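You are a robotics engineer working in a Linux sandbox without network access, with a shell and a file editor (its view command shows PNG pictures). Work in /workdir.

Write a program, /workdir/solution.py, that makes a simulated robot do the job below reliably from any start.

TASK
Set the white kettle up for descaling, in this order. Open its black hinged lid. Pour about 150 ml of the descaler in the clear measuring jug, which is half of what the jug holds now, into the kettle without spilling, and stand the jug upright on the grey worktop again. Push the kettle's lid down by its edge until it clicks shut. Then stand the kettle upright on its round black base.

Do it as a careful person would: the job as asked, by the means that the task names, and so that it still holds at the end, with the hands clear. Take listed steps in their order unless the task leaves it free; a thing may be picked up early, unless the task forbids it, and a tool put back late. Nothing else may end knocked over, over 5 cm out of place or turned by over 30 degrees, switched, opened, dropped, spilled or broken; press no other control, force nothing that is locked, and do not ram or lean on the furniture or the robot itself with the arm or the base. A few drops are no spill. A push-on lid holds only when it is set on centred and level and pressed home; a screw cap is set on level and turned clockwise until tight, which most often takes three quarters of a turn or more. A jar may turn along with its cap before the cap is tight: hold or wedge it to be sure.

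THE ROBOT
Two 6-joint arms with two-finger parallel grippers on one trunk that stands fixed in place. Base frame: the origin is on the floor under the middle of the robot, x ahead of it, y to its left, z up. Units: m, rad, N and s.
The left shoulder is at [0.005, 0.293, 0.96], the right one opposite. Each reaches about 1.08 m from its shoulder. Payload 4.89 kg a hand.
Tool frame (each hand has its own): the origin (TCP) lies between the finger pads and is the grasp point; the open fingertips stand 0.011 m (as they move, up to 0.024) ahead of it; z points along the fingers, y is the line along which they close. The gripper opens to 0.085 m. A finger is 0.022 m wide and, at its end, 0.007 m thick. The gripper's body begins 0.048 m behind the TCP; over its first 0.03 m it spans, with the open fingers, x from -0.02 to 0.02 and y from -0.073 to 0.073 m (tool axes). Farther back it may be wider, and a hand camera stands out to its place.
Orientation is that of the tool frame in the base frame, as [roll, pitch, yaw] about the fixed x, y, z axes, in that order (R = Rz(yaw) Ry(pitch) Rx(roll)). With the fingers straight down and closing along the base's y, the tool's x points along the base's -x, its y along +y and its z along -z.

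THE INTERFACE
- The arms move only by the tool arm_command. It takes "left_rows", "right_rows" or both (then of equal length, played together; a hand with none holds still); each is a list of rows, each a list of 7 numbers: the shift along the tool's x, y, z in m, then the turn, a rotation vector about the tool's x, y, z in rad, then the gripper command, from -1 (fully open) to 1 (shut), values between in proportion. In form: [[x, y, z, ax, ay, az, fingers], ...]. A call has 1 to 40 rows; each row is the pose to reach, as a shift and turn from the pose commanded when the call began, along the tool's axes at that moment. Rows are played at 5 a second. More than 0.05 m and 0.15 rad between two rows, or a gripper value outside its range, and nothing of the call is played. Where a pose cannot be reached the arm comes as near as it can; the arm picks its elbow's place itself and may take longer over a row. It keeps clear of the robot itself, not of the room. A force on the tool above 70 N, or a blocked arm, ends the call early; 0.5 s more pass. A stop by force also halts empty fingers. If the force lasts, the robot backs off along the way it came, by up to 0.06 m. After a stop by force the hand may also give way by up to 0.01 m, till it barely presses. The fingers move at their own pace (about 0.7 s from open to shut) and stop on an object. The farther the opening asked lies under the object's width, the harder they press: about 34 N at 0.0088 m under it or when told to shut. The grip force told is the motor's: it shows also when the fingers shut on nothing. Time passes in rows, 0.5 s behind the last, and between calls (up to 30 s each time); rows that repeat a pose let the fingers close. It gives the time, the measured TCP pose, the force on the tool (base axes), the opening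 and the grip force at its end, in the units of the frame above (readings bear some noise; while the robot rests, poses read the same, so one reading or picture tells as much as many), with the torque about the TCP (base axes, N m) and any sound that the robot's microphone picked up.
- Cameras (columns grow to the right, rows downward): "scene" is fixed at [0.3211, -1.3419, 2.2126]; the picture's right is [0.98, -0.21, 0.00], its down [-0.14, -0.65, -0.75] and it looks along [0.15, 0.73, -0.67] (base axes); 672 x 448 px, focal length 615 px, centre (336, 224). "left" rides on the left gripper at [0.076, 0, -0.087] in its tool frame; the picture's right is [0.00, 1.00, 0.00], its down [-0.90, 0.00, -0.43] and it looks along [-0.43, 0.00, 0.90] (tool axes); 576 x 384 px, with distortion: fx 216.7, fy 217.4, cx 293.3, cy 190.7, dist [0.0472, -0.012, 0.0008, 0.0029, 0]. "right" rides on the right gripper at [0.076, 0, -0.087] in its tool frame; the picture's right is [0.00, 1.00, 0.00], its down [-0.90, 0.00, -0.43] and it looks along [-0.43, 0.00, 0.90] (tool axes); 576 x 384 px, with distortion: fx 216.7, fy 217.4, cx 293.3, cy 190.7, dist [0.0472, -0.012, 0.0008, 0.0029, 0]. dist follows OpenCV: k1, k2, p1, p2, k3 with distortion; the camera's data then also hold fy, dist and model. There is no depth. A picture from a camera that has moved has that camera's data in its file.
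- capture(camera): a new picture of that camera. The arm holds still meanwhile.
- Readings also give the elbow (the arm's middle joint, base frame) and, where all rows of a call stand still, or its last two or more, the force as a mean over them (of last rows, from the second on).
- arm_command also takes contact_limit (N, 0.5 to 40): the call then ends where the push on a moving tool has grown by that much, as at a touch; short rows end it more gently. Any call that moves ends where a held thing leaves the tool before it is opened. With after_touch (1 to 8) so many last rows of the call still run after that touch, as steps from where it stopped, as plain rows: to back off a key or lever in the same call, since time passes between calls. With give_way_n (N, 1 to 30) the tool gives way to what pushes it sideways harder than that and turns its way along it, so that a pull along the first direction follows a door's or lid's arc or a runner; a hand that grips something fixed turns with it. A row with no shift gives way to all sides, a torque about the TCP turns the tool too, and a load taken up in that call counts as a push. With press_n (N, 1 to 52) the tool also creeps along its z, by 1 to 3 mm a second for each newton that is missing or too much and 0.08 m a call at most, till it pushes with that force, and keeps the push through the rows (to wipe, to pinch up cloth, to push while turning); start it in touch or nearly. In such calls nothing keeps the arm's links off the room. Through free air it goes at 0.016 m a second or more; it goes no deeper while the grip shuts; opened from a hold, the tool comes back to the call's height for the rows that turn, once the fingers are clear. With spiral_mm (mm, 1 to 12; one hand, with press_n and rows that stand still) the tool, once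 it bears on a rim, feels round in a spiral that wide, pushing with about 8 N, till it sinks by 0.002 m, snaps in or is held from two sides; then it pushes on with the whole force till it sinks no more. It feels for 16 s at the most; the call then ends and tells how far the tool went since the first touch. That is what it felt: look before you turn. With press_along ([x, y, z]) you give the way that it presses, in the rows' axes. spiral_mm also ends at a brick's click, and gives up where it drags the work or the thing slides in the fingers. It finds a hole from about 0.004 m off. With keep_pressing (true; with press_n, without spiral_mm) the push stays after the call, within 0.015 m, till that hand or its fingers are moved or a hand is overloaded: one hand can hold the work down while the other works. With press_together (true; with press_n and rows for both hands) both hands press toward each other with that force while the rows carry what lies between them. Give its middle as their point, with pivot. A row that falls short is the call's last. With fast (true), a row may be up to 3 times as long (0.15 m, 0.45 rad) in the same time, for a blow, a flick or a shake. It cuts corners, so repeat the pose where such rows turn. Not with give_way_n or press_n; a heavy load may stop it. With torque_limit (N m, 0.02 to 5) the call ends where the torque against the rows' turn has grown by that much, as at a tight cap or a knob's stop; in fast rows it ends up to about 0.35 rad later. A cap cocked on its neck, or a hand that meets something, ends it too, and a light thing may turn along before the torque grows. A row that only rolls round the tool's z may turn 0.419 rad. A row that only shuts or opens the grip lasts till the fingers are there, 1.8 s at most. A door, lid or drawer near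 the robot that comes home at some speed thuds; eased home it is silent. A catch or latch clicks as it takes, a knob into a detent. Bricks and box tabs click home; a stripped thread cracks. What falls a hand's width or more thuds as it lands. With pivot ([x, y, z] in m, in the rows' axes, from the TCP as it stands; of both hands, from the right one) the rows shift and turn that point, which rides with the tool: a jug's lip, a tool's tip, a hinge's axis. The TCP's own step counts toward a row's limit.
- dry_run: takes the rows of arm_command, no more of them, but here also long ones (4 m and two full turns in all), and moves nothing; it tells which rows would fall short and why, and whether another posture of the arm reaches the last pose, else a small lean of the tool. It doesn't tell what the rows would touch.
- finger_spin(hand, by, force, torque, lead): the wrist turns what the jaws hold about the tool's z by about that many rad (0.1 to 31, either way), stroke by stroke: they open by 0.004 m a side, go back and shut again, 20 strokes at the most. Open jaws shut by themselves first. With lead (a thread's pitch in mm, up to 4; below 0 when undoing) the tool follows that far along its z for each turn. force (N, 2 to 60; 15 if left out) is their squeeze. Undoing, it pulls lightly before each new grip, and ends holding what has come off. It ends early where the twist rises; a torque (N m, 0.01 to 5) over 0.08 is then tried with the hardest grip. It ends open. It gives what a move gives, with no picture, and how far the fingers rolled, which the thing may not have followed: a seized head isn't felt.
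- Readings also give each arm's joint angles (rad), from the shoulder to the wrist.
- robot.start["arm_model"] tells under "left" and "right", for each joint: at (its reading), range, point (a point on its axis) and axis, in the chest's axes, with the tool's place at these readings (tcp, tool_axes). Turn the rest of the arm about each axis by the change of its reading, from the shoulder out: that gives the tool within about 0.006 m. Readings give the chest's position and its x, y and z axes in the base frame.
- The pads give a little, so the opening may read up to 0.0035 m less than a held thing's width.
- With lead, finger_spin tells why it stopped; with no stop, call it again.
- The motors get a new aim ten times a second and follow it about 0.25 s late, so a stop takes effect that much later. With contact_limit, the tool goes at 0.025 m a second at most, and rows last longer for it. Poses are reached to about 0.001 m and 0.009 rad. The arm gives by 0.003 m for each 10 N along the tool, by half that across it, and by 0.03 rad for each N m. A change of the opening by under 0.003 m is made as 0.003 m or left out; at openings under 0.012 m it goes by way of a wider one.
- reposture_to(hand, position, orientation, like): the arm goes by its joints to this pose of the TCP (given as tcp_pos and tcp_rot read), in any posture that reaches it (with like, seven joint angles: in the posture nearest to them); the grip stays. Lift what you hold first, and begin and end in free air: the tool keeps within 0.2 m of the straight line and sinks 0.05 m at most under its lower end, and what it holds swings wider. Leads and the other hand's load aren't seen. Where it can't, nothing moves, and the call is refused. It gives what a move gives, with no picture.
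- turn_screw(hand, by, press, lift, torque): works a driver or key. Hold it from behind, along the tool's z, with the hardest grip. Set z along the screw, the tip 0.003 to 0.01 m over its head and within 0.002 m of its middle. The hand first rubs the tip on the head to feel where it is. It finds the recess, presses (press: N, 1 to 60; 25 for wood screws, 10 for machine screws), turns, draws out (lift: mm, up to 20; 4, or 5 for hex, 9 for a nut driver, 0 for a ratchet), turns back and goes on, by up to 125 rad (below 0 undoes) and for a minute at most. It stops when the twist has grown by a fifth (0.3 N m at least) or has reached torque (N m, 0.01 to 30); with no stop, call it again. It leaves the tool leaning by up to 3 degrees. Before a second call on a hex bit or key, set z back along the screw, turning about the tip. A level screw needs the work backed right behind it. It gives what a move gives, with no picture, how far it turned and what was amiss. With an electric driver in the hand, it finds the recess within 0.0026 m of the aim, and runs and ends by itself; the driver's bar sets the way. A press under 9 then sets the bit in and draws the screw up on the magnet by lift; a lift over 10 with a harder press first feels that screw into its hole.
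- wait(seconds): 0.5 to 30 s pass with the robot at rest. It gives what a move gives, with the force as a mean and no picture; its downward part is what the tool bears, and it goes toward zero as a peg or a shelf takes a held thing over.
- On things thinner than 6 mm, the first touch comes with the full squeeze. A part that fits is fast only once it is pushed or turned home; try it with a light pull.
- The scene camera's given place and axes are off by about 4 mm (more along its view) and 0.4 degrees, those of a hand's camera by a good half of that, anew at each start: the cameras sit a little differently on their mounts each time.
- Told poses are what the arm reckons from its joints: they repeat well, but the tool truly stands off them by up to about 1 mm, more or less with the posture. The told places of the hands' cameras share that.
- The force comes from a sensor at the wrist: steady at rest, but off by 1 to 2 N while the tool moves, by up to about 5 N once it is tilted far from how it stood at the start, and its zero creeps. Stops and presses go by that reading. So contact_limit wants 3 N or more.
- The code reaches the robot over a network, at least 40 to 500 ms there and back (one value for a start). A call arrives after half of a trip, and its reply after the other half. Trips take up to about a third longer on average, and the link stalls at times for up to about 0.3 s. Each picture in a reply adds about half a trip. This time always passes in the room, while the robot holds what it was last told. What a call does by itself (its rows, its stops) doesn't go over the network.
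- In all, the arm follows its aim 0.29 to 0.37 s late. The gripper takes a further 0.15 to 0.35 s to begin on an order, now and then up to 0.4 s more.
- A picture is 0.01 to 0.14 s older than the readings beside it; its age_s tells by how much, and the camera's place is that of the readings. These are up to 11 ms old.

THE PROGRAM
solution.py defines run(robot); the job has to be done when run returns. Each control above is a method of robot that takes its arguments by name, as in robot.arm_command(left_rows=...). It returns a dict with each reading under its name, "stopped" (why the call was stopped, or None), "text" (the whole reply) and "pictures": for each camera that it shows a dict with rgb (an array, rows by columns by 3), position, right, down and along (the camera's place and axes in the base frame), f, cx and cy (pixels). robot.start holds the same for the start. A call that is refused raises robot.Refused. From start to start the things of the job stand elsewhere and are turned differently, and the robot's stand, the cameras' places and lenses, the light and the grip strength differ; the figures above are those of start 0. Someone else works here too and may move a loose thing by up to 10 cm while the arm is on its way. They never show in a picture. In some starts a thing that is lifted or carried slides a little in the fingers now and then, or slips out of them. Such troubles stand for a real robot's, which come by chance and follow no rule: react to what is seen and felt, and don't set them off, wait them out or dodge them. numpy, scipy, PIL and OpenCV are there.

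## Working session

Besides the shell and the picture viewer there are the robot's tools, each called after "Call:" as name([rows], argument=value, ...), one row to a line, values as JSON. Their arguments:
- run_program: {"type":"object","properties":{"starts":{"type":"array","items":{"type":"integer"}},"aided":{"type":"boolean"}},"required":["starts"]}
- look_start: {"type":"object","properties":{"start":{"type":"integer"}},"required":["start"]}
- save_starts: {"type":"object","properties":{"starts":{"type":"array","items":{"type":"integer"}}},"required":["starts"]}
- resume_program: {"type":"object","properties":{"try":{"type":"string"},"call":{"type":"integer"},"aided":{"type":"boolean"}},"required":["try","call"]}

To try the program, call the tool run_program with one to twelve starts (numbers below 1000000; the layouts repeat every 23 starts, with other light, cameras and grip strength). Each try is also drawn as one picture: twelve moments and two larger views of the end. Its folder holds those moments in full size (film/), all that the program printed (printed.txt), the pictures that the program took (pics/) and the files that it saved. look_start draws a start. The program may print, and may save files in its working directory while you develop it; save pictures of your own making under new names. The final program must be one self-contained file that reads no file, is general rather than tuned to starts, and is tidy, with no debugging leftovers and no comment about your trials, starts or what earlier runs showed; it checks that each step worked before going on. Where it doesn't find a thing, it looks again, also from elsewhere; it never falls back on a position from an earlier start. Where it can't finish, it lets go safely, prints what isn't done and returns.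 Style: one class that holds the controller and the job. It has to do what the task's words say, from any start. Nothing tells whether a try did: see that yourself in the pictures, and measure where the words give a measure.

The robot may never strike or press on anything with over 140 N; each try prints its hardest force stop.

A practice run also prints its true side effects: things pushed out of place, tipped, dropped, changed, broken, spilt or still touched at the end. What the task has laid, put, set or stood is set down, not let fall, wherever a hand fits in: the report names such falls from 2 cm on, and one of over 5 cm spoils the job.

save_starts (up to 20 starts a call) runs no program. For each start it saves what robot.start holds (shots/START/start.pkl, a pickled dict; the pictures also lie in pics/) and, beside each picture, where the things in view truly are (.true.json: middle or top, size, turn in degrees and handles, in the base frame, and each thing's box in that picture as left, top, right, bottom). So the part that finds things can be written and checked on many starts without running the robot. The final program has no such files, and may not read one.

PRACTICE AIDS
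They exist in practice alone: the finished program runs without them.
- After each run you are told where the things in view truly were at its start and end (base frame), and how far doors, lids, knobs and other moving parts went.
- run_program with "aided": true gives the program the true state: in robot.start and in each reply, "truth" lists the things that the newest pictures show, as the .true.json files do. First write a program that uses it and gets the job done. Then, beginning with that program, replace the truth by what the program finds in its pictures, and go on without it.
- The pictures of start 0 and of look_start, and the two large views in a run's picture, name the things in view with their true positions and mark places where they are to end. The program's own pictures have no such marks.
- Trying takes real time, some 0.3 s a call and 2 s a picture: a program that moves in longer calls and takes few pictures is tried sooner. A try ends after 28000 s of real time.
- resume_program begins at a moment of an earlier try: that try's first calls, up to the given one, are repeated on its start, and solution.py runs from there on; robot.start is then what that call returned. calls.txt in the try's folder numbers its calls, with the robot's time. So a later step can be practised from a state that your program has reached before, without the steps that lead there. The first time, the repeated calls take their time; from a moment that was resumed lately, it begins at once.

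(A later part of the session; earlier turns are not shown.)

```bash
cd /workdir; ls; ls src dev; wc -l src/*.py; cat dev/mk.sh
```

```text
dev
pics
runs
shots
solution.py
src
start0
dev:
aid.py
base.py
calib.py
camerr.py
cordlog.py
cover.py
cover2.py
diag.py
dump.py
e1.py
e10.py
e11.py
e12.py
e2.py
e3.py
e4.py
e5.py
e6.py
e7.py
e8.py
e9.py
ed.py
fing.py
fing2.py
geo.py
kev.sh
last.sh
logs.py
m_left0.png
m_left1.png
m_right0.png
m_right1.png
m_scene0.png
m_scene1.png
mc.py
mk.sh
mock.py
mockall.sh
model.json
model.py
mont.py
o.png
o2.png
show.py
sol.py
table.py
tgauge.py
tsearch.py
x1.py
x2.py
x3.py
x4.py
x5.py
x6.py
x7.py
x8.py
x9.py

src:
a_head.py
b_arm.py
c_motion.py
d_plan.py
e_vision.py
f_job.py
  214 src/a_head.py
  193 src/b_arm.py
  206 src/c_motion.py
  236 src/d_plan.py
  238 src/e_vision.py
  324 src/f_job.py
 1411 total
#!/bin/bash
# build solution.py from the parts and the named dev files
cd /workdir; cat src/*.py > solution.py; for f in "$@"; do cat dev/$f.py >> solution.py; done; python3 -c "import ast;ast.parse(open('solution.py').read())"
```

```bash
cd /workdir; cat src/a_head.py src/b_arm.py src/c_motion.py
```

```text
"""Set the kettle up for descaling: open its lid, pour in descaler, shut the lid, stand it on its base.

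Poses are 4 x 4 matrices in the base frame. A thing's own frame has its origin under its axis,
z up and x toward its handle.
"""
import contextlib
import itertools

import cv2
import numpy as np
from scipy.interpolate import PchipInterpolator
from scipy.ndimage import map_coordinates, maximum_filter
from scipy.sparse.csgraph import dijkstra
from scipy.spatial.distance import cdist
from scipy.spatial.transform import Rotation

X, Y, Z = np.eye(3)
DEG = np.pi / 180
HANDS = ("right", "left")
SIDE = {"left": 1, "right": -1}
OTHER = {"left": "right", "right": "left"}
FULL_GAP = 0.0853
UPPER_ARM, FOREARM, WRIST_OFFSET, WRIST_LINK, HAND_LENGTH = 0.425, 0.392, 0.134, 0.1, 0.242
CAMERA = np.array([0.076, 0.0, -0.087])

WORKTOP_Z = 0.91
WORKTOP_DEPTH, WORKTOP_WIDTH = 0.621, 0.576
HINGE = np.array([0.0585, 0.0, 0.199])
KNOB = np.array([-0.016, 0.0, 0.2235])
LID_OPEN = 82 * DEG
KETTLE_GRIP = np.array([0.1215, 0.0, 0.11])
JUG_LIP = np.array([-0.072, 0.0, 0.145])
JUG_GRIP = np.array([0.075, 0.0, 0.105])
JUG_FLOOR, JUG_INSIDE, JUG_FLARE, JUG_WEIR = 0.004, 0.0475, 0.069, 0.065
MEASURE = 150.0
AMOUNTS = np.arange(40.0, 450.0, 2.0)
BASE_SEAT = 0.017
KETTLE_LIFT, KETTLE_HOVER = 0.045, 0.031
GATE = 165 * DEG
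JAW_ROLL = 26 * DEG
KETTLE_SLANT = 20 * DEG

FOUND = {"worktop": 0.3, "kettle": 0.28, "jug": 0.36, "base": 0.48}
STILL_THERE = {"kettle": 0.14, "jug": 0.24, "base": 0.16}
CHANCE = {"sharp": 0.1, "wide": 0.25}
STANDING_SPREAD = 5, 5, 1, 0.1, 0.1, 4
OVERLAP_SPREAD = {"kettle": (6, 6, 3, 2.5, 2.5, 4), "base": (12, 12, 1, 0.1, 0.1, 4)}
HELD_SPREAD = {"jug": (1.5, 3, 10, 2, 1.2, 2), "kettle": (4, 4, 8, 3, 6, 4)}

inv = np.linalg.inv
Trouble = RuntimeError


def unit(v):
    return v / np.linalg.norm(v, axis=-1, keepdims=True)


def dot(a, b):
    return np.sum(a * b, axis=-1)


def wrap(angle):
    return (angle + np.pi) % (2 * np.pi) - np.pi


def heading(angle):
    return np.stack([np.cos(angle), np.sin(angle), np.zeros_like(angle)], -1)


def compass(lengths, step):
    """Level shifts of these lengths, every step degrees."""
    return [length * heading(bearing * DEG) for length in lengths for bearing in range(0, 360, step)]


def pose(position, rotation=np.eye(3)):
    result = np.eye(4)
    result[:3, :3], result[:3, 3] = rotation, position
    return result


def frame(position, z, x):
    """The pose whose z axis is z and whose x axis lies as near to x as it can."""
    z = unit(z)
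    x = unit(x - z * (x @ z))
    return pose(position, np.stack([x, np.cross(z, x), z], 1))


def turn(axis, angle, about=np.zeros(3)):
    rotation = Rotation.from_rotvec(axis * angle).as_matrix()
    return pose(about - rotation @ about, rotation)


def standing(x, y, yaw, height=0.0):
    return pose([x, y, WORKTOP_Z + height]) @ turn(Z, yaw)


def at_height(place, height):
    """The pose raised or lowered to a height over the worktop."""
    return pose([*place[:2, 3], WORKTOP_Z + height], place[:3, :3])


def level_distance(a, b):
    return np.linalg.norm(a[:2, 3] - b[:2, 3])


def yaw_of(place):
    return np.arctan2(place[1, 0], place[0, 0])


def tilt_of(place):
    return np.arccos(np.clip(place[2, 2], -1, 1))


def moved(place, points):
    return points @ np.swapaxes(place[..., :3, :3], -1, -2) + place[..., None, :3, 3]


def apart(a, b):
    """Distance and angle between two poses."""
    return np.linalg.norm(a[:3, 3] - b[:3, 3]), Rotation.from_matrix(a[:3, :3].T @ b[:3, :3]).magnitude()


def halfway(a, b):
    return pose((a[:3, 3] + b[:3, 3]) / 2, Rotation.from_matrix([a[:3, :3], b[:3, :3]]).mean().as_matrix())


def through(places, step=0.03, angle=0.12):
    """Poses along straight lines through the given ones, at most step and angle apart."""
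    result = [places[0]]
    for a, b in zip(places, places[1:]):
        spin = Rotation.from_matrix(a[:3, :3].T @ b[:3, :3]).as_rotvec()
        shift = b[:3, 3] - a[:3, 3]
        count = max(1, int(np.ceil(max(np.linalg.norm(shift) / step, np.linalg.norm(spin) / angle))))
        shares = np.arange(1, count + 1)[:, None] / count
        for share, rotation in zip(shares, Rotation.from_rotvec(shares * spin).as_matrix()):
            result.append(pose(a[:3, 3] + share * shift, a[:3, :3] @ rotation))
    return np.array(result)


def ring(radius, height, count, start=0.0, stop=2 * np.pi):
    angles = start + (stop - start) * (np.arange(count) + 0.5) / count
    return heading(angles) * radius + height * Z


def stroke(points, normal, half=(1e-4, 1e-4), sides=(0,), dark=False, facing=False, taper=0.0, weight=1.0):
    """Samples of a bar along a flat curve, a row each, whose edges show in a picture.

    half: its half widths in the curve's plane and along the normal. sides: 1 and -1 for both edges,
    0 for the outer one. dark: it is darker than what lies behind. facing: it shows only on the side
    turned to the eye. taper: by what share it widens per metre.
    """
    middles, tangents = (points[1:] + points[:-1]) / 2, unit(np.diff(points, axis=0))
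    rows = np.hstack([middles, tangents, np.cross(tangents, normal), normal + 0 * middles])
    extras = [np.broadcast_arrays(*half, side, dark, facing, taper, weight, rows[:, 0])[:-1] for side in sides]
    return np.vstack([np.column_stack([rows, *extra]) for extra in extras])


def loop(radius, height, count, spout=(0, 0)):
    """A closed level curve round z; spout gives what its radius gains, at steps of 10 degrees from -x."""
    angles = np.linspace(-np.pi, np.pi, count + 1)
    gain = np.interp(np.pi - np.abs(angles), np.arange(len(spout)) * 10 * DEG, spout)
    return heading(angles) * (radius + gain)[:, None] + height * Z


def bend(corners, count):
    """A smooth curve in the xz plane through these (x, z)."""
    lengths = np.append(0, np.cumsum(np.linalg.norm(np.diff(corners, axis=0), axis=1)))
    return np.insert(PchipInterpolator(lengths, corners)(np.linspace(0, lengths[-1], count + 1)), 1, 0, axis=1)


def wall(radius, flare, low, high, count):
    """The two edges of an upright cone."""
    heights = np.linspace(low, high, count + 1)
    radii = radius + flare * (heights[1:] + heights[:-1]) / 2
    return stroke(np.outer(heights, Z), Y, (radii, radii), (1, -1), taper=flare / radii)


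def lid_outline(angle):
    swing, edge = turn(Y, angle, HINGE), np.maximum(loop(0.052, 0.198, 36), [-0.039, -1, -1])
    return np.vstack([stroke(moved(swing, edge), swing[:3, 2], (0.006, 0.0038), dark=True),
                      stroke(moved(swing, loop(0.0075, 0.221, 10) - 0.016 * X), swing[:3, 2], (0.004, 0.004), weight=0.5)])


BACK = pose(-0.075 * Z)
JUG_LIFT = pose(0.11 * Z)
TURNS = np.array([turn(Z, yaw * DEG) for yaw in range(0, 360, 6)])

FINGERS = np.vstack([stroke(np.linspace((x, sign * y1, z1), (x, sign * y2, z2), 6) / 1000, X, sides=(1,))
                     for sign in (1, -1) for x, y1, z1, y2, z2 in [
                         (11.7, 72.9, -51.6, 74.2, -40), (11.7, 72.7, -35.8, 68.8, -34.2), (5.2, 68.5, -31.8, 62.7, -29.6),
                         (4.2, 58.3, -19.8, 58.2, 1.8), (-12.8, 43.6, 9.2, 43.7, -23.9), (17.7, 29.9, -48.4, 20.6, -59.3),
                         (18.2, 12.9, -53, 7.6, -53.1), (9.2, 49.5, 9.7, 44.9, 9.7)]])
WORKTOP_EDGES = [stroke(np.linspace(start, end, 38), Z, sides=(1,), dark=True)
                 for start, end in [(0.5 * Y, 0 * Y), (0 * X, 0.45 * X)]]
SPOUT = 0.0244, 0.0164, 0.0055, 0.0026, 0.0016, 0
LID = {angle: lid_outline(angle) for angle in (0.0, LID_OPEN)}
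ROUND_PARTS = {
    "kettle": np.vstack([wall(0.078, -0.104, 0.012, 0.18, 14),
                         stroke(loop(0.079, 0.0115, 40), Z, (0.0027, 0.005), (1, -1), dark=True, facing=True, weight=0.7)]),
    "jug": np.vstack([wall(0.05, 0.069, 0.004, 0.13, 14), stroke(loop(0.0486, 0.0028, 36), Z, (0.002, 0.002), facing=True)]),
    "base": stroke(loop(0.0858, 0.012, 48), Z, (0.0052, 0.0128), dark=True)}
RIMS = {
    "kettle": np.vstack([stroke(loop(0.0556, 0.1947, 48, SPOUT), Z, dark=True),
                         stroke(loop(0.058, 0.1955, 48, SPOUT), Z, (0.0024, 0.0024), weight=0.5)]),
    "jug": stroke(loop(0.059, 0.145, 48, (0.0115, 0.0088, 0.0022, 0.0005, 0)), Z, (0.001, 0.0006), (1, -1), weight=0.5)}
HANDLES = {
    "kettle": np.vstack([
        stroke(bend([(0.066, 0.178), (0.096, 0.179), (0.1174, 0.159), (0.12, 0.121), (0.1227, 0.071), (0.111, 0.048),
                     (0.082, 0.04)], 22), Y, (0.011, 0.011), (1, -1), dark=True),
        stroke(np.outer(np.linspace(0.104, 0.126, 4), heading(-61.4 * DEG)) + 0.0214 * Z, Z, (0.013, 0.005), (1, -1), dark=True)]),
    "jug": stroke(bend([(0.062, 0.135), (0.079, 0.136), (0.091, 0.129), (0.0954, 0.12), (0.0925, 0.037)], 16),
                  Y, (0.006, 0.0098), (1, -1))}


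class KettleJob:
    """The two-arm controller and the job that it does."""

    def __init__(self, robot):
        self.robot = robot
        self.readings = dict(robot.start)
        self.aim = {hand: self.tool(hand) for hand in HANDS}
        self.fingers = {hand: -1.0 for hand in HANDS}
        self.heard = ""
        self.corner = None
        self.place = {}
        self.lid = 0.0
        self.load = {}
        self.reserved = {}
        self.parked = {}
        for hand in HANDS:
            _, centres, radii = self.arm_balls(hand, self.inverse(hand, self.rest_pose(hand)[None]), FULL_GAP)
            self.parked[hand] = centres[0], radii
        self.mount = {hand: self.find_mount(hand, robot.start["pictures"][hand]) for hand in HANDS}
        self.full = None
        self.left = 2 * MEASURE
        self.poured = False

    # ---- Arm geometry ----

    @staticmethod
    def inverse(hand, tools):
        """Joint angles (elbow up, hand under the wrist) for tool poses; NaN where out of reach."""
        side = SIDE[hand]
        along, across = tools[:, :3, 2], tools[:, :3, 0]
        wrist = tools[:, :3, 3] - HAND_LENGTH * along - [0.06, side * 0.42, 0.96]
        with np.errstate(invalid="ignore", divide="ignore"):
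            swing = np.arctan2(wrist[:, 1], wrist[:, 0]) + side * np.arcsin(WRIST_OFFSET / np.hypot(*wrist[:, :2].T))
            out = heading(swing)
            inward = -side * np.cross(Z, out)
            yaw = np.arccos(np.clip(dot(inward, along), -1, 1))
            normal = (inward * np.cos(yaw)[:, None] - along) / np.sin(yaw)[:, None]
            pitch = np.arctan2(dot(normal, out), normal[:, 2])
            link = out * np.cos(pitch)[:, None] - np.sin(pitch)[:, None] * Z
            reach, rise = dot(wrist - WRIST_LINK * link, out), (wrist - WRIST_LINK * link)[:, 2]
            elbow = np.arccos((reach ** 2 + rise ** 2 - UPPER_ARM ** 2 - FOREARM ** 2) / (2 * UPPER_ARM * FOREARM))
            lift = np.arctan2(reach, rise) - np.arctan2(FOREARM * np.sin(elbow), UPPER_ARM + FOREARM * np.cos(elbow))
            bend = wrap(lift + elbow - pitch - 1.8) + 1.8
            roll = np.arctan2(side * dot(np.cross(link, across), along), -dot(link, across))
        return np.stack([-side * swing, lift, elbow, bend, yaw, roll], 1)

    @staticmethod
    def forward(hand, joints):
        """Tool poses, and the centres and radii of balls that cover the arm, for joint angles."""
        side = SIDE[hand]
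        _, lift, elbow, bend, yaw, roll = joints.T[:, :, None]
        out = heading(-side * joints[:, 0])
        inward = -side * np.cross(Z, out)
        root = np.array([0.06, side * 0.42, 0.96]) + 0 * out
        middle = root + UPPER_ARM * (out * np.sin(lift) + Z * np.cos(lift))
        first = middle + FOREARM * (out * np.sin(lift + elbow) + Z * np.cos(lift + elbow))
        pitch = lift + elbow - bend
        link, normal = out * np.cos(pitch) - Z * np.sin(pitch), out * np.sin(pitch) + Z * np.cos(pitch)
        second = first + WRIST_OFFSET * inward
        wrist = second + WRIST_LINK * link
        along = inward * np.cos(yaw) - normal * np.sin(yaw)
        across = side * np.cross(along, link) * np.sin(roll) - link * np.cos(roll)
        tools = np.tile(np.eye(4), (len(joints), 1, 1))
        tools[:, :3] = np.stack([across, np.cross(along, across), along, wrist + HAND_LENGTH * along], 2)
        balls = [(root + (middle - root) * k / 5 + 0.138 * inward, 0.068) for k in range(6)] + [(middle, 0.068)]
        balls += [(middle + (first - middle) * k / 7, 0.05) for k in range(1, 8)]
        balls += [(centre, 0.052) for centre in (first + 0.06 * inward, second - 0.02 * link, second + 0.04 * link,
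                                                 wrist - 0.02 * along, wrist + 0.03 * along, wrist + 0.075 * along)]
        return tools, np.stack([centre for centre, _ in balls], 1), np.array([radius for _, radius in balls])

    @staticmethod
    def hand_balls(gap):
        """Balls (x, y, z, radius) that cover the gripper and its camera; the first six are the fingers'."""
        fingers = [(0, gap / 2 + 0.005, 0.007, 0.012), (0, gap / 2 + 0.008, -0.012, 0.013),
                   (0, gap / 2 + 0.017, -0.035, 0.019), (0, 0.05, -0.075, 0.025), (0.08, 0.018, -0.102, 0.028)]
        pairs = [(x, sign * y, z, radius) for x, y, z, radius in fingers for sign in (1, -1)]
        return np.array(pairs + [(0, 0, -0.088, 0.04), (0, 0, -0.125, 0.042), (0.05, 0, -0.13, 0.025),
                                 (-0.045, 0, -0.13, 0.02)])

    # ---- Clearance ----

    def columns(self, name):
        """Upright cylinders (x, y, radius, bottom, top) that cover a standing thing."""
        parts = {
            "kettle": [(0, 0, 0.078, 0, 0.07), (0, 0, 0.072, 0.07, 0.13), (0, 0, 0.066, 0.13, 0.209),
                       (-0.016, 0, 0.012, 0.2, 0.228), (-0.063, 0, 0.02, 0.16, 0.2), (0.121, 0, 0.015, 0.035, 0.19),
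                       (0.097, 0, 0.015, 0.035, 0.192), (0.075, 0, 0.015, 0.035, 0.192), (0.05, -0.092, 0.02, 0, 0.032)],
            "jug": [(0, 0, 0.061, 0, 0.146), (-0.054, 0, 0.019, 0.11, 0.146), (0.072, 0, 0.014, 0.12, 0.144),
                    (0.091, 0, 0.014, 0.035, 0.144)],
            "base": [(0, 0, 0.09, 0, 0.023)]}[name]
        if name == "kettle" and self.lid > 0.5:
            parts += [(0.052, 0.018 * k, 0.016, 0.2, 0.303 - 0.003 * k * k) for k in range(-3, 4)]
            parts += [(0.068, 0, 0.014, 0.26, 0.29)]
        parts, place = np.array(parts), self.place[name]
        centres = moved(place, parts[:, :3] * [1, 1, 0])
        return np.column_stack([centres[:, :2], parts[:, 2], parts[:, 3:] + place[2, 3]])

    @staticmethod
    def hull(name):
        """Points on the outside of a thing, in its own frame."""
        if name == "jug":
            return np.vstack([ring(0.05 + 0.069 * z, z, 14) for z in (0, 0.05, 0.1, 0.145)]
                             + [JUG_LIP, (0.102, 0, 0.035), (0.102, 0, 0.09), (0.102, 0, 0.14)])
        return np.vstack([ring(0.078 - 0.092 * z, z, 16) for z in (0, 0.06, 0.13, 0.2)]
                         + [(-0.081, 0, 0.196), (0.048, -0.124, 0.02), (0.079, -0.107, 0.02)]
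                         + [(0.137, y, z) for y in (-0.012, 0.012) for z in (0.05, 0.11, 0.17)])
< truncated lines 321-330 >
...+ 0.754, 0, 2, 2, 1.25), (-1, -0.15, 0, 0.1, 0.15, 1.0), (-1, -0.05, 0, 0, 0.05, 1.4)]
        boxes = np.array(boxes + [(0.22, -2, 0, 2, 2, WORKTOP_Z)] * worktop)
        outside = np.maximum(boxes[:, :3] - points[..., None, :], points[..., None, :] - boxes[:, 3:])
        distance = (np.linalg.norm(np.maximum(outside, 0), axis=-1) + np.minimum(outside.max(-1), 0)).min(-1)
        clutter = np.array([(x + 0.385, y + 0.486, 0.08, 0, 0.98), (x + 0.553, y + 0.53, 0.04, 0, 1.14),
                            (plug, y + 0.325, 0.035, 1.02, 1.12)])
        return np.minimum(distance, self.column_distance(points, clutter))

    @staticmethod
    def column_distance(points, columns):
        x, y, z = (points[..., k, None] for k in range(3))
        wide = np.hypot(x - columns[:, 0], y - columns[:, 1]) - columns[:, 2]
        high = np.maximum(columns[:, 3] - z, z - columns[:, 4])
        return (np.hypot(np.maximum(wide, 0), np.maximum(high, 0)) + np.minimum(np.maximum(wide, high), 0)).min(-1)

    def arm_balls(self, hand, joints, gap):
        """Tool poses, and the centres and radii of the balls of the arm followed by those of its hand."""
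        tools, centres, radii = self.forward(hand, joints)
        balls = self.hand_balls(gap)
        return tools, np.concatenate([centres, moved(tools, balls[:, :3])], 1), np.append(radii, balls[:, 3])

    @contextlib.contextmanager
    def supposing(self, lid=None, **places):
        """Lets plans be tried with the lid or things placed otherwise."""
        kept = self.place, self.lid
        self.place, self.lid = {**self.place, **places}, self.lid if lid is None else lid
        yield
        self.place, self.lid = kept

    def clearance(self, hand, joints, gap=FULL_GAP, near=None, load=None, alone=False):
        """The least room around an arm at each of these sets of joint angles.

        The gripper and its load may come close to the thing named by near. With alone, the other
        arm is taken to be parked.
        """
        tools, centres, radii = self.arm_balls(hand, joints, gap)
        room = [self.room_distance(centres[:, 4:]) - radii[4:]]
        carried = {name for name, _ in self.load.values()} | {load[0] if load else None}
        points = moved(tools @ load[1], self.hull(load[0])) if load else None
        for name in set(self.place) - carried:
            free = self.column_distance(centres, self.columns(name)) - radii
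            room.append(free[:, :20] if name == near else free)
            if load and name != near:
                room.append(self.column_distance(points, self.columns(name)))
        if load:
            room.append(self.room_distance(points, worktop=False))
        spread = np.linalg.norm(centres[:, 20:, None] - centres[:, None, :13], axis=-1)
        room.append(spread - radii[20:, None] - radii[:13])
        fold = 2.56 + 0.3 * np.sin(joints[:, 5] - 1) ** 2  # the yaw at which the gripper meets its own wrist
        room.append(0.2 * (fold - joints[:, 4]))
        others, sizes = self.parked[OTHER[hand]] if alone else self.occupied(OTHER[hand])
        room.append(cdist(centres.reshape(-1, 3), others).reshape(len(centres), len(radii), -1) - radii[:, None] - sizes - 0.01)
        return np.min([free.reshape(len(joints), -1).min(1) for free in room], 0)

    def occupied(self, hand):
        """Balls that cover an arm and its load as it stands, and wherever it is about to go."""
        tools, centres, radii = self.arm_balls(hand, np.vstack([self.joints(hand), *self.reserved.get(hand, ())]), FULL_GAP)
        if hand in self.load:
            name, grip = self.load[hand]
            points = moved(tools @ grip, self.hull(name)[::2])
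            centres, radii = np.concatenate([centres, points], 1), np.append(radii, np.full(points.shape[1], 0.02))
        return centres.reshape(-1, 3), np.tile(radii, len(tools))

    @staticmethod
    def slack(joints):
        """How far (rad) a run of joint angles keeps from the joints' ends and from awkward postures."""
        if not np.isfinite(joints).all() or np.abs(np.diff(joints, axis=0)).max(initial=0) > 0.6:
            return -1.0
        low, high = np.array([[-1.6, -1.3, 0.25, -1.0, 0.2, -2.9], [1.6, 1.8, 2.7, 4.6, 2.72, 2.9]])
        return min((joints - low).min(), (high - joints).min())

    def ease(self, hand, poses, alone=True, **options):
        """A score from 0 to 2 for the room and reach along these tool poses; -1 where they can't be made."""
        joints = self.inverse(hand, np.asarray(poses))
        slack = self.slack(joints)
        room = self.clearance(hand, joints, alone=alone, **options).min() if slack >= 0 else 0
        return -1.0 if room < 0.004 else 2 * min(room / 0.025, slack / 0.25, 1)

    # ---- Motion ----

    def note(self, reply):
        self.readings.update(reply)
        self.heard += "".join(line for line in reply["text"].splitlines() if line.startswith("heard"))
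        return reply

    def tool(self, hand):
        rotation = Rotation.from_euler("xyz", self.readings[hand + "_tcp_rot"]).as_matrix()
        return pose(self.readings[hand + "_tcp_pos"], rotation)

    def joints(self, hand):
        return np.delete(self.readings[hand + "_joint angles"], 2)

    def gap(self, hand):
        return self.readings[hand + "_finger_gap"]

    def force(self, hand):
        return np.array(self.readings[hand + "_contact_force"])

    def follow(self, hand, poses, step=0.04, angle=0.13, touch=None):
        """Moves the tool through poses, by less than half a turn in a call.

        With touch (N) it ends at a contact; the result tells whether it did.
        """
        path = through([self.aim[hand], *poses], step, angle)[1:]
        rows_per_call = min(40, int(3 / angle))
        for part in np.array_split(path, int(np.ceil(len(path) / rows_per_call))):
            steps = inv(self.aim[hand]) @ part
            rows = np.column_stack([steps[:, :3, 3], Rotation.from_matrix(steps[:, :3, :3]).as_rotvec(),
                                    np.full(len(part), self.fingers[hand])])
            limit = {"contact_limit": touch} if touch else {}
            stopped = self.note(self.robot.arm_command(**{hand + "_rows": rows.tolist()}, **limit))["stopped"]
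            self.aim[hand] = part[-1]
            if stopped or not self.is_at(hand, part[-1], 0.015, 0.15):
                self.aim[hand] = self.tool(hand)
                if touch and "as much as was asked" in str(stopped):
                    return True
                if "left the tool" in str(stopped):
                    self.load.pop(hand, None)
                raise Trouble(f"the {hand} arm didn't get there: {stopped or 'it fell short'}")
        return False

    def set_gap(self, gap, hand):
        """Sets the opening that the next rows ask for."""
        self.fingers[hand] = float(np.clip(1 - 2 * gap / FULL_GAP, -1, 1))

    def jaws(self, hand, gap):
        self.set_gap(gap, hand)
        self.follow(hand, [self.aim[hand]])

    def pause(self, seconds):
        self.note(self.robot.wait(seconds=seconds))

    def route(self, hand, goal, narrow=False):
        """Tool poses on a free way to the goal, in legs that are straight in the joints; None if there is none."""
        margin, draws = (0.012, 80) if narrow else (0.025, 30)
        ends = np.array([self.aim[hand], goal])
        stops = self.inverse(hand, np.vstack([ends, pose(0.1 * Z) @ ends, ends @ BACK, self.rest_pose(hand)[None]]))
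        stops[0] = np.where(np.isfinite(stops[0]), stops[0], self.joints(hand))
        if not np.isfinite(stops[1]).all():
            return None
        scatter = np.random.default_rng(0).normal(size=(draws, *stops.shape)) * np.linspace(0.1, 0.5, draws)[:, None, None]
        stops = np.vstack([stops, *(stops + scatter)])
        stops = np.array([stop for k, stop in enumerate(stops) if k < 2 or self.slack(stop[None]) > 0.03])
        tight = self.clearance(hand, stops[:2]) - 0.004

        def free(joints):
            return self.clearance(hand, joints) >= np.minimum((tight + 0.02 * cdist(joints, stops[:2])).min(1), margin)

        stops = stops[free(stops)]
        costs = cdist(stops, stops) + 0.3
        for _ in range(400):
            onward = dijkstra(costs, indices=1, return_predecessors=True)[1]
            here, legs = 0, []
            while onward[here] >= 0:
                ahead = onward[here]
                tools = self.forward(hand, np.linspace(stops[here], stops[ahead], 9))[0]
                distance, twist = np.sum([apart(*pair) for pair in zip(tools, tools[1:])], 0)
                legs.append(np.linspace(stops[here], stops[ahead], 2 + int(max(distance / 0.04, twist / 0.13)))[1:])
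                if not free(legs[-1]).all():
                    costs[here, ahead] = costs[ahead, here] = np.inf
                    break
                here = ahead
            if here == 1:
                return self.forward(hand, np.vstack(legs))[0]
            if not legs:
                break
        return None if narrow else self.route(hand, goal, narrow=True)

    def is_at(self, hand, place, within=0.002, angle=0.01):
        distance, twist = apart(self.tool(hand), place)
        return distance < within and twist < angle

    def retake_aim(self, hand):
        """After a stop the commanded pose is known only roughly; in free air the measured one tells it."""
        if not self.is_at(hand, self.aim[hand]):
            self.aim[hand] = self.tool(hand)

    def travel(self, hand, goal, gap=FULL_GAP, ask_way=True):
        """Takes an empty hand to the goal; the other arm makes way where it has to and is free to."""
        if hand in self.load:
            raise Trouble(f"the {hand} hand isn't empty")
        self.set_gap(gap, hand)
        self.retake_aim(hand)
        if not self.is_at(hand, goal):
            poses = self.route(hand, goal)
            if poses is None and ask_way and not self.load:
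                self.travel(OTHER[hand], self.rest_pose(OTHER[hand]), ask_way=False)
                poses = self.route(hand, goal)
            if poses is None:
                raise Trouble(f"no free way for the {hand} arm")
            self.follow(hand, poses, 0.049, 0.148)
            self.retake_aim(hand)

    @staticmethod
    def rest_pose(hand):
        return frame(np.array([0.32, SIDE[hand] * 0.58, 1.32]), -Z, -X)

    def park(self, hand):
        self.travel(hand, self.rest_pose(hand))

    @staticmethod
    def viewpoint(target, bearing, elevation, distance, roll):
        """The tool pose whose camera looks at the target from there, keeping it clear of the fingers."""
        sight = -(heading(bearing) * np.cos(elevation) + Z * np.sin(elevation))
        up = turn(sight, roll)[:3, :3] @ (Z * np.cos(elevation) - heading(bearing) * np.sin(elevation))
        return frame(target - distance * sight, sight, up) @ turn(Y, 13 * DEG) @ pose(-CAMERA)

    def viewpoints(self, hands, target, bearings, elevations, distances, sights=()):
        """Hands and tool poses for a picture of the target, the best first; earlier choices and a free sight count for more."""
        options = []
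        for hand in hands:
            busy = OTHER[hand] in self.load
            balls = self.occupied(OTHER[hand]) if busy else None
            choices = itertools.product(enumerate(bearings), enumerate(elevations), enumerate(distances))
            for (i, bearing), (j, elevation), (k, distance) in choices:
                tools = np.array([self.viewpoint(target, bearing, elevation * DEG, distance, roll)
                                  for roll in np.arange(6) * 60 * DEG])
                cost = 0.5 * i / len(bearings) + 0.2 * j + 0.2 * k + 0.5 * hands.index(hand)
                if len(sights):
                    cost += 3 * (1 - self.in_sight(moved(tools[0], CAMERA[None])[0], sights, balls).mean())
                for tool, joints in zip(tools, self.inverse(hand, tools)):
                    ease = self.ease(hand, [tool], alone=not busy, gap=FULL_GAP) if self.slack(joints[None]) > 0.05 else 0
                    if ease > 1:
                        options.append((cost - ease + 0.05 * np.abs(joints - self.joints(hand)).max(), hand, tool))
        return [option[1:] for option in sorted(options, key=lambda option: option[0])]

    def go_to_view(self, choices):
        """Takes a hand to the first of the viewpoints that it gets to, and gives that hand."""
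        for hand, tool in choices[:12]:
            if OTHER[hand] not in self.load:
                self.park(OTHER[hand])
            try:
                self.travel(hand, tool)
                return hand
            except Trouble:
                if self.readings["stopped"]:
                    raise
        return None

    def behind_kettle(self, eye, points):
        """Which points the kettle's body and lid hide from the eye, all in the kettle's frame."""
        rays = points - eye + 1e-9
        bottom, top = -eye[..., 2] / rays[..., 2], (0.194 - eye[..., 2]) / rays[..., 2]
        low, high = np.maximum(np.minimum(bottom, top), 0), np.minimum(np.maximum(bottom, top), 1)
        nearest = -dot(rays[..., :2], eye[..., :2]) / dot(rays[..., :2], rays[..., :2])
        hidden = False
        for share in low, np.clip(nearest, low, high):
            x, y, z = np.moveaxis(eye + rays * share[..., None], -1, 0)
            hidden = hidden | (np.hypot(x, y) < 0.073 - 0.098 * z)
        lid = turn(Y, self.lid, HINGE) @ pose(HINGE * Z)
        share = (lid[:3, 3] - eye) @ lid[:3, 2] / (rays @ lid[:3, 2])
        x, y, _ = np.moveaxis((eye + rays * share[..., None] - lid[:3, 3]) @ lid[:3, :3], -1, 0)
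        return (hidden & (low < high)) | ((np.hypot(x, y) < 0.053) & (x > -0.038) & (0 < share) & (share < 1))

    def in_sight(self, eye, points, balls=None):
        """Which points are not hidden from the eye by the kettle's body or by these balls."""
        local = moved(inv(self.where("kettle")), np.vstack([eye, points]))
        free = ~self.behind_kettle(local[0], local[1:])
        if balls is not None:
            rays, centres = points - eye, balls[0] - eye
            shares = np.clip(rays @ centres.T / dot(rays, rays)[:, None], 0, 1)
            free &= (np.linalg.norm(shares[..., None] * rays[:, None] - centres, axis=-1) > balls[1]).all(1)
        return free

    def where(self, name):
        """A thing's pose, standing or in a hand; None where it isn't known."""
        for hand, (held, grip) in self.load.items():
            if held == name:
                return self.aim[hand] @ grip
        return self.place.get(name)

    def look(self, *wishes):
        """A view from the best of the viewpoints."""
        hand = self.go_to_view(self.viewpoints(*wishes))
        if hand is None:
            raise Trouble("no way to a viewpoint")
        return self.snap(hand)

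    @staticmethod
    def need(plan, purpose):
        if plan[0] < 0:
            raise Trouble("no way to " + purpose)
        return plan[1]
```

```bash
cd /workdir; cat src/d_plan.py; sed -n 100,120p src/b_arm.py
```

```text
    # ---- Plans: each gives a score, below zero where there is no way, and the choices that earn it ----

    @staticmethod
    def best(options):
        """The (score, choice) with the highest score."""
        return max(options, key=lambda option: option[0], default=(-1.0, None))

    @staticmethod
    def less(score, cost):
        return score if score < 0 else max(score - cost, 0.0)

    def on_worktop(self, point):
        """Whether a thing that stands at this point is well inside the worktop's edges."""
        x, y = point[:2] - self.corner
        return x > 0.09 and 0.085 < y < WORKTOP_WIDTH - 0.075

    def knob_poses(self, grip):
        """Poses to come in on the lid's knob, to swing it open about the hinge, and to draw back."""
        swing = np.array([self.place["kettle"] @ turn(Y, angle, HINGE) @ grip for angle in np.linspace(0, LID_OPEN - DEG, 24)])
        return through([swing[0] @ BACK, swing[0]], 0.015), swing, through([swing[-1], swing[-1] @ BACK], 0.015)

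    def plan_opening(self):
        """The hand and its grip on the knob."""
        options = []
        for bearing, lean in [(0, 20), (0, 35), (45, 35), (-45, 35), (80, 35), (-80, 35)]:
            cost = abs(bearing) / 150 + (lean - 20) / 50
            for hand, flip in itertools.product(HANDS, (-1, 1)):
                slant = turn(Z, bearing * DEG, KNOB) @ turn(Y, -lean * DEG, KNOB)
                grip = pose(0.002 * Z) @ slant @ frame(KNOB + (0.0075 + lean / 6000) * Z, -Z, flip * X)
                ease = self.ease(hand, np.vstack(self.knob_poses(grip)), gap=0.06, near="kettle")
                options.append((self.less(ease, cost), (hand, grip)))
            if self.best(options)[0] >= 2 - cost:
                break
        return self.best(options)

    def push_poses(self, flip, lean):
        """Poses to come behind the open lid's edge, astride the knob, to follow the edge down, to press it and to rise."""
        def at(angle):
            edge = HINGE + turn(Y, angle)[:3, :3] @ [-0.094, 0, 0.005]
            tool = turn(Y, -15 * DEG + (lean + 15 * DEG) * angle / LID_OPEN) @ frame(np.zeros(3), -Z, flip * X)
            return self.place["kettle"] @ pose(edge + 0.011 * flip * tool[:3, 0] - 0.02 * tool[:3, 2]) @ tool
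        arc = np.array([at(angle) for angle in np.linspace(LID_OPEN, 7 * DEG, 20)])
        behind = pose(0.022 * self.place["kettle"][:3, 0]) @ arc[0]
        home = pose(at(-5 * DEG)[:3, 3], arc[-1][:3, :3])
        come = through([pose(0.04 * Z) @ behind, behind, arc[0]], 0.015)
        return come, arc, through([arc[-1], home], 0.004), [pose(0.08 * Z) @ home]

    def plan_shutting(self):
        """The hand, its flip and its lean behind the lid."""
        return self.best((self.less(self.ease(hand, np.vstack(self.push_poses(flip, lean * DEG)), gap=0.04, near="kettle"),
                                    abs(lean - 10) / 100), (hand, flip, lean * DEG))
                         for hand, flip, lean in itertools.product(HANDS, (-1, 1), (10, -15)))

    def pouring(self, side, tilt):
        """The jug's pose at a tilt, pouring into the kettle from the given compass side, clear of the open lid."""
        kettle = self.place["kettle"]
        reach = np.interp(tilt / DEG, [0, 45], [0.125, 0.015])
        height = np.interp(tilt / DEG, [45, 68], [0.257, 0.232])
        x, y = kettle[:2, 3] - kettle[:2, 0] * np.interp(abs(wrap(side - yaw_of(kettle))) / DEG, [90, 140], [0.033, 0])
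        return standing(x, y, side) @ pose([reach, 0, height]) @ turn(Y, -tilt) @ pose(-JUG_LIP)

    def round_kettle(self, start, goal, bulge, extra_turn):
        """Upright poses of a carried thing from start to goal, on a curve round the kettle."""
        centre = self.place["kettle"][:3, 3] * [1, 1, 0]
        a, b, share = start[:3, 3] - centre, goal[:3, 3] - centre, np.linspace(0, 1, 17)
        bearing = np.arctan2(a[1], a[0])
        bearings = bearing + share * wrap(np.arctan2(b[1], b[0]) - bearing)
        radii = np.hypot(*a[:2]) * (1 - share) + np.hypot(*b[:2]) * share + bulge * np.sin(np.pi * share)
        points = centre + heading(bearings) * radii[:, None] + np.outer(a[2] * (1 - share) + b[2] * share, Z)
        yaws = yaw_of(start) + share * (wrap(yaw_of(goal) - yaw_of(start)) + extra_turn)
        return np.array([pose(point) @ turn(Z, yaw) for point, yaw in zip(points, yaws)])

    def plan_jug_carry(self, hand, grip, start, goal, alone=True):
        """The jug's poses between two places in the air."""
        long_way = -2 * np.pi * np.sign(wrap(yaw_of(goal) - yaw_of(start)))
        options = []
        for extra_turn, bulge in itertools.product((0, long_way), (0, 0.05, 0.1)):
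            path = self.round_kettle(start, goal, bulge, extra_turn)
            ease = self.ease(hand, path @ grip, alone, gap=0.05, load=("jug", inv(grip)))
            options.append((self.less(ease, bulge + 0.05 * abs(extra_turn)), path))
            if ease > 1.8:
                break
        return self.best(options)

    def plan_pouring_side(self, hand, grip, start):
        """The side of the kettle from which the jug, now in the air at start, is poured."""
        spout, options, found = yaw_of(self.place["kettle"]) + np.pi, [], (-1.0, None)
        for side in spout + np.arange(-90, 91, 15) * DEG:
            poses = [self.pouring(side, tilt) @ grip for tilt in np.linspace(0, 74 * DEG, 12)]
            ease = self.ease(hand, poses, gap=0.05, near="kettle", load=("jug", inv(grip)))
            cost = 0.5 * level_distance(self.pouring(side, 0), start) + 0.15 * (side - spout) ** 2
            options.append((self.less(ease, cost), ease, cost, side))
        for hope, ease, cost, side in sorted(options, reverse=True):
            if hope > found[0]:
                carry, _ = self.plan_jug_carry(hand, grip, start, self.pouring(side, 0))
                found = self.best([found, (self.less(min(ease, carry), cost), side)])
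        return found

    def plan_pouring(self):
        """The hand and its grip on the jug: one finger inside the back wall, the other outside the handle."""
        jug, options = self.place["jug"], []
        for hand, flip in itertools.product(HANDS, (1, -1)):
            grip = frame(JUG_GRIP, -Z - 0.06 * X, flip * Y)
            ease = self.ease(hand, through([jug @ grip, JUG_LIFT @ jug @ grip]), gap=0.07, near="jug")
            if ease > self.best(options)[0]:
                options.append((min(ease, self.plan_pouring_side(hand, grip, JUG_LIFT @ jug)[0]), (hand, grip)))
        return self.best(options)

    def plan_return(self, hand):
        """The held jug's poses on the way to a free place at or near the one it came from, and that place."""
        grip, now, home = inv(self.load[hand][1]), self.where("jug"), self.place["jug"]
        if apart(now, home)[0] < 0.04:
            return 2.0, (np.array([now] * 17), standing(*now[:2, 3], yaw_of(now)))
        start = standing(*now[:2, 3], yaw_of(now), JUG_LIFT[2, 3])
        shifts = [np.zeros(3), (now - home)[:3, 3] * [1, 1, 0], *compass((0.04, 0.08, 0.14), 45)]
        options = []
        for cost, shift, spin in sorted((8 * np.linalg.norm(shift) + 0.3 * abs(spin), tuple(shift), spin)
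                                        for shift in shifts for spin in np.arange(-3, 4) * 50 * DEG):
            goal = standing(*(home[:2, 3] + shift[:2]), yaw_of(home) + spin)
            if self.best(options)[0] > 1.2 - cost:
                break
            if any(shift) and not self.on_worktop(goal[:3, 3]):
                continue
            ease = self.ease(hand, through([goal @ grip, JUG_LIFT @ goal @ grip]), False, gap=0.07, load=self.load[hand])
            if ease >= 0:
                carry, path = self.plan_jug_carry(hand, grip, start, JUG_LIFT @ goal, alone=False)
                options.append((self.less(min(ease, carry), cost), (path, goal)))
        return self.best(options)

    def kettle_stops(self, start, spin, bearing):
        """Poses of the kettle low over the worktop: at start, before the base at a bearing, and on to above its middle."""
        base, yaw = self.place["base"][:3, 3], yaw_of(start)
        reach = min(0.19, level_distance(start, self.place["base"]))
        stops = [(start[:3, 3], 0, KETTLE_LIFT)]
        stops += [(base + share * reach * heading(bearing), turned * spin, height) for share, turned, height in
                  [(1, 0.7, KETTLE_LIFT), (0.4, 1, KETTLE_LIFT), (0, 1, KETTLE_LIFT), (0, 1, KETTLE_HOVER)]]
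        return [standing(*point[:2], yaw + turned, height) for point, turned, height in stops]

    def plan_kettle_way(self, hand, grip, start):
        """The turn with which the kettle in this grip is carried to its base, and the bearing from which it comes in.

        It best comes in facing the wall, so that a cord in its way is brushed to the back.
        """
        x, y = start[:2, 3] - self.place["base"][:2, 3]
        ways = [(0.15 * abs(spin) + cost, spin, bearing) for spin in np.arange(-160, 161, 20) * DEG
                for cost, bearing in [(0, GATE), (0.6, np.arctan2(y, x))]]
        found = -1.0, None
        for cost, *way in sorted(ways):
            if 2 - cost > found[0]:
                stops = self.kettle_stops(start, *way)
                ease = self.ease(hand, through(stops, 0.04, 0.25) @ grip, gap=0.045, near="base", load=("kettle", inv(grip)))
                if ease - cost > found[0]:
                    seated = at_height(stops[-1], BASE_SEAT)
                    with self.supposing(kettle=seated):
                        leave = self.ease(hand, through([seated @ grip, seated @ grip @ BACK]), gap=0.052, near="kettle")
                    found = self.best([found, (self.less(min(ease, leave), cost), way)])
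        return found

    def kettle_move_ease(self, hand, above, height, load=None):
        """The ease of taking the held kettle straight to a pose, and from there down to a height."""
        tools = through([self.where("kettle"), above, at_height(above, height)])[1:] @ inv(self.load[hand][1])
        return self.ease(hand, tools, False, gap=0.045, near="base", load=load)

    def plan_kettle_move(self, hand, goal):
        """The goal for the held kettle, turned or left leaning as far as the arm needs it with the grip as it now is."""
        choices = [(abs(spin), goal @ turn(Z, spin)) for spin in np.array([0, 5, -5, 10, -10, 20, -20]) * DEG]
        found = -1.0, None
        for cost, place in choices + [(0.5, pose(goal[:3, 3], self.where("kettle")[:3, :3]))]:
            if found[0] < 0.8 - cost:
                found = self.best([found, (self.less(min(self.kettle_move_ease(hand, place, BASE_SEAT), 0.8), cost), place)])
        return found

    def plan_kettle_rest(self, hand):
        """A pose near by over which the held kettle can be stood as it hangs, on its base or well beside it, and the height."""
        now, base = self.where("kettle"), self.place["base"]
        options = [(2.0 if level_distance(now, base) < 0.045 else -0.5, (now, BASE_SEAT))]
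        for shift in [np.zeros(3), *compass((0.04, 0.08, 0.13, 0.2, 0.26), 30)]:
            above = pose(shift) @ now
            if level_distance(above, base) > 0.18 and self.on_worktop(above[:3, 3]):
                ease = self.kettle_move_ease(hand, above, 0, self.load[hand])
                options.append((self.less(ease, 4 * np.linalg.norm(shift)), (above, 0)))
        return self.best(options)

    def plan_carrying(self):
        """The hand and its grip on the kettle: jaws rolled across the handle's bar, so that their edges take the weight."""
        kettle, options = self.place["kettle"], []
        for hand, way, flip in itertools.product(HANDS, (1, -1), (1, -1)):
            level = frame(np.zeros(3), way * Y, flip * (Z * np.cos(JAW_ROLL) + X * np.sin(JAW_ROLL)))
            grip = pose(KETTLE_GRIP) @ turn(X, -way * KETTLE_SLANT) @ level @ pose(0.002 * Z)
            ease = self.ease(hand, through([kettle @ grip @ BACK, kettle @ grip]), gap=0.052, near="kettle")
            if ease > self.best(options)[0]:
                options.append((min(ease, self.plan_kettle_way(hand, grip, kettle)[0]), (hand, grip)))
        return self.best(options)

    def plan_sliding(self, path):
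        """The hand and its grip on the handle's top with which the kettle is slid along these poses."""
        options = []
        for hand, flip in itertools.product(HANDS, (1,) if self.lid else (1, -1)):
            bar = np.array([0.098, 0, 0.185])
            grip = turn(Y, 30 * DEG if self.lid else 0, bar) @ frame(bar, -Z, flip * X)
            ease = self.ease(hand, path @ grip, gap=0.05, near="base", load=("kettle", inv(grip)))
            for end in path[0], path[-1]:
                with self.supposing(kettle=end):
                    ease = ease if ease < 0 else min(ease, self.ease(hand, [end @ grip @ BACK], gap=0.05, near="kettle"))
            options.append((ease, (hand, grip)))
        return self.best(options)

    def plan_shift(self, steps):
        """Poses along which to slide the kettle so that the steps, given as (plan, lid angle), or else the first ones, become easy."""
        kettle = self.place["kettle"]

        def rate(place, bar):
            score = 2.0
            for plan, lid in steps:
                with self.supposing(kettle=place, lid=lid):
                    score = min(score, plan()[0])
                if score < bar:
                    return -1.0
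            return score

        found = rate(kettle, 0), None
        shifts = [np.zeros(3), *compass((0.05, 0.1, 0.15), 60), *compass((0.22,), 30)]
        moves = [(0.2 + 0.12 * abs(spin) + 3 * np.linalg.norm(shift), spin, tuple(shift))
                 for spin in np.arange(-180, 181, 20) * DEG for shift in shifts]
        for cost, spin, shift in sorted(moves)[1:]:
            goal = kettle[:3, 3] + shift
            if found[0] > 0.9 or found[0] > 2 - cost:
                break
            if any(shift) and not (self.on_worktop(goal) and np.linalg.norm(goal - self.place["base"][:3, 3]) > 0.23):
                continue
            path = np.array([pose(share * np.array(shift)) @ kettle @ turn(Z, share * spin) for share in np.linspace(0, 1, 13)])
            slide = self.plan_sliding(path)[0]
            if slide >= 0:
                found = self.best([found, (self.less(min(slide + 1, rate(path[-1], found[0] + cost if found[0] >= 0 else 0)), cost), path)])
        return found if found[0] >= 0 or len(steps) == 1 else self.plan_shift(steps[:-1])

        """Points on the outside of a thing, in its own frame."""
        if name == "jug":
            return np.vstack([ring(0.05 + 0.069 * z, z, 14) for z in (0, 0.05, 0.1, 0.145)]
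                             + [JUG_LIP, (0.102, 0, 0.035), (0.102, 0, 0.09), (0.102, 0, 0.14)])
        return np.vstack([ring(0.078 - 0.092 * z, z, 16) for z in (0, 0.06, 0.13, 0.2)]
                         + [(-0.081, 0, 0.196), (0.048, -0.124, 0.02), (0.079, -0.107, 0.02)]
                         + [(0.137, y, z) for y in (-0.012, 0.012) for z in (0.05, 0.11, 0.17)])

    def room_distance(self, points, worktop=True):
        """Distance of points from the furniture and what stands about, placed from the worktop's near right corner."""
        if self.corner is None or "kettle" not in self.place:
            return np.minimum(np.maximum(points[..., 2] - 1.17, 0.25 - points[..., 0]), 0.74 - points[..., 0])
        x, y = self.corner
        plug = max(x + WORKTOP_DEPTH - 0.012, self.place["base"][0, 3] + 0.108 if "base" in self.place else 0)
        back = min(x + WORKTOP_DEPTH, plug)
        boxes = [(back, -2, 0, 2, 2, 3), (back - 0.21, -2, 1.42, 2, y + 0.064, 3), (back - 0.2, -2, 0, 2, y - 0.066, 1.1),
                 (back - 0.28, y + 0.754, 0, 2, 2, 1.25), (-1, -0.15, 0, 0.1, 0.15, 1.0), (-1, -0.05, 0, 0, 0.05, 1.4)]
        boxes = np.array(boxes + [(0.22, -2, 0, 2, 2, WORKTOP_Z)] * worktop)
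        outside = np.maximum(boxes[:, :3] - points[..., None, :], points[..., None, :] - boxes[:, 3:])
        distance = (np.linalg.norm(np.maximum(outside, 0), axis=-1) + np.minimum(outside.max(-1), 0)).min(-1)
        clutter = np.array([(x + 0.385, y + 0.486, 0.08, 0, 0.98), (x + 0.553, y + 0.53, 0.04, 0, 1.14),
```

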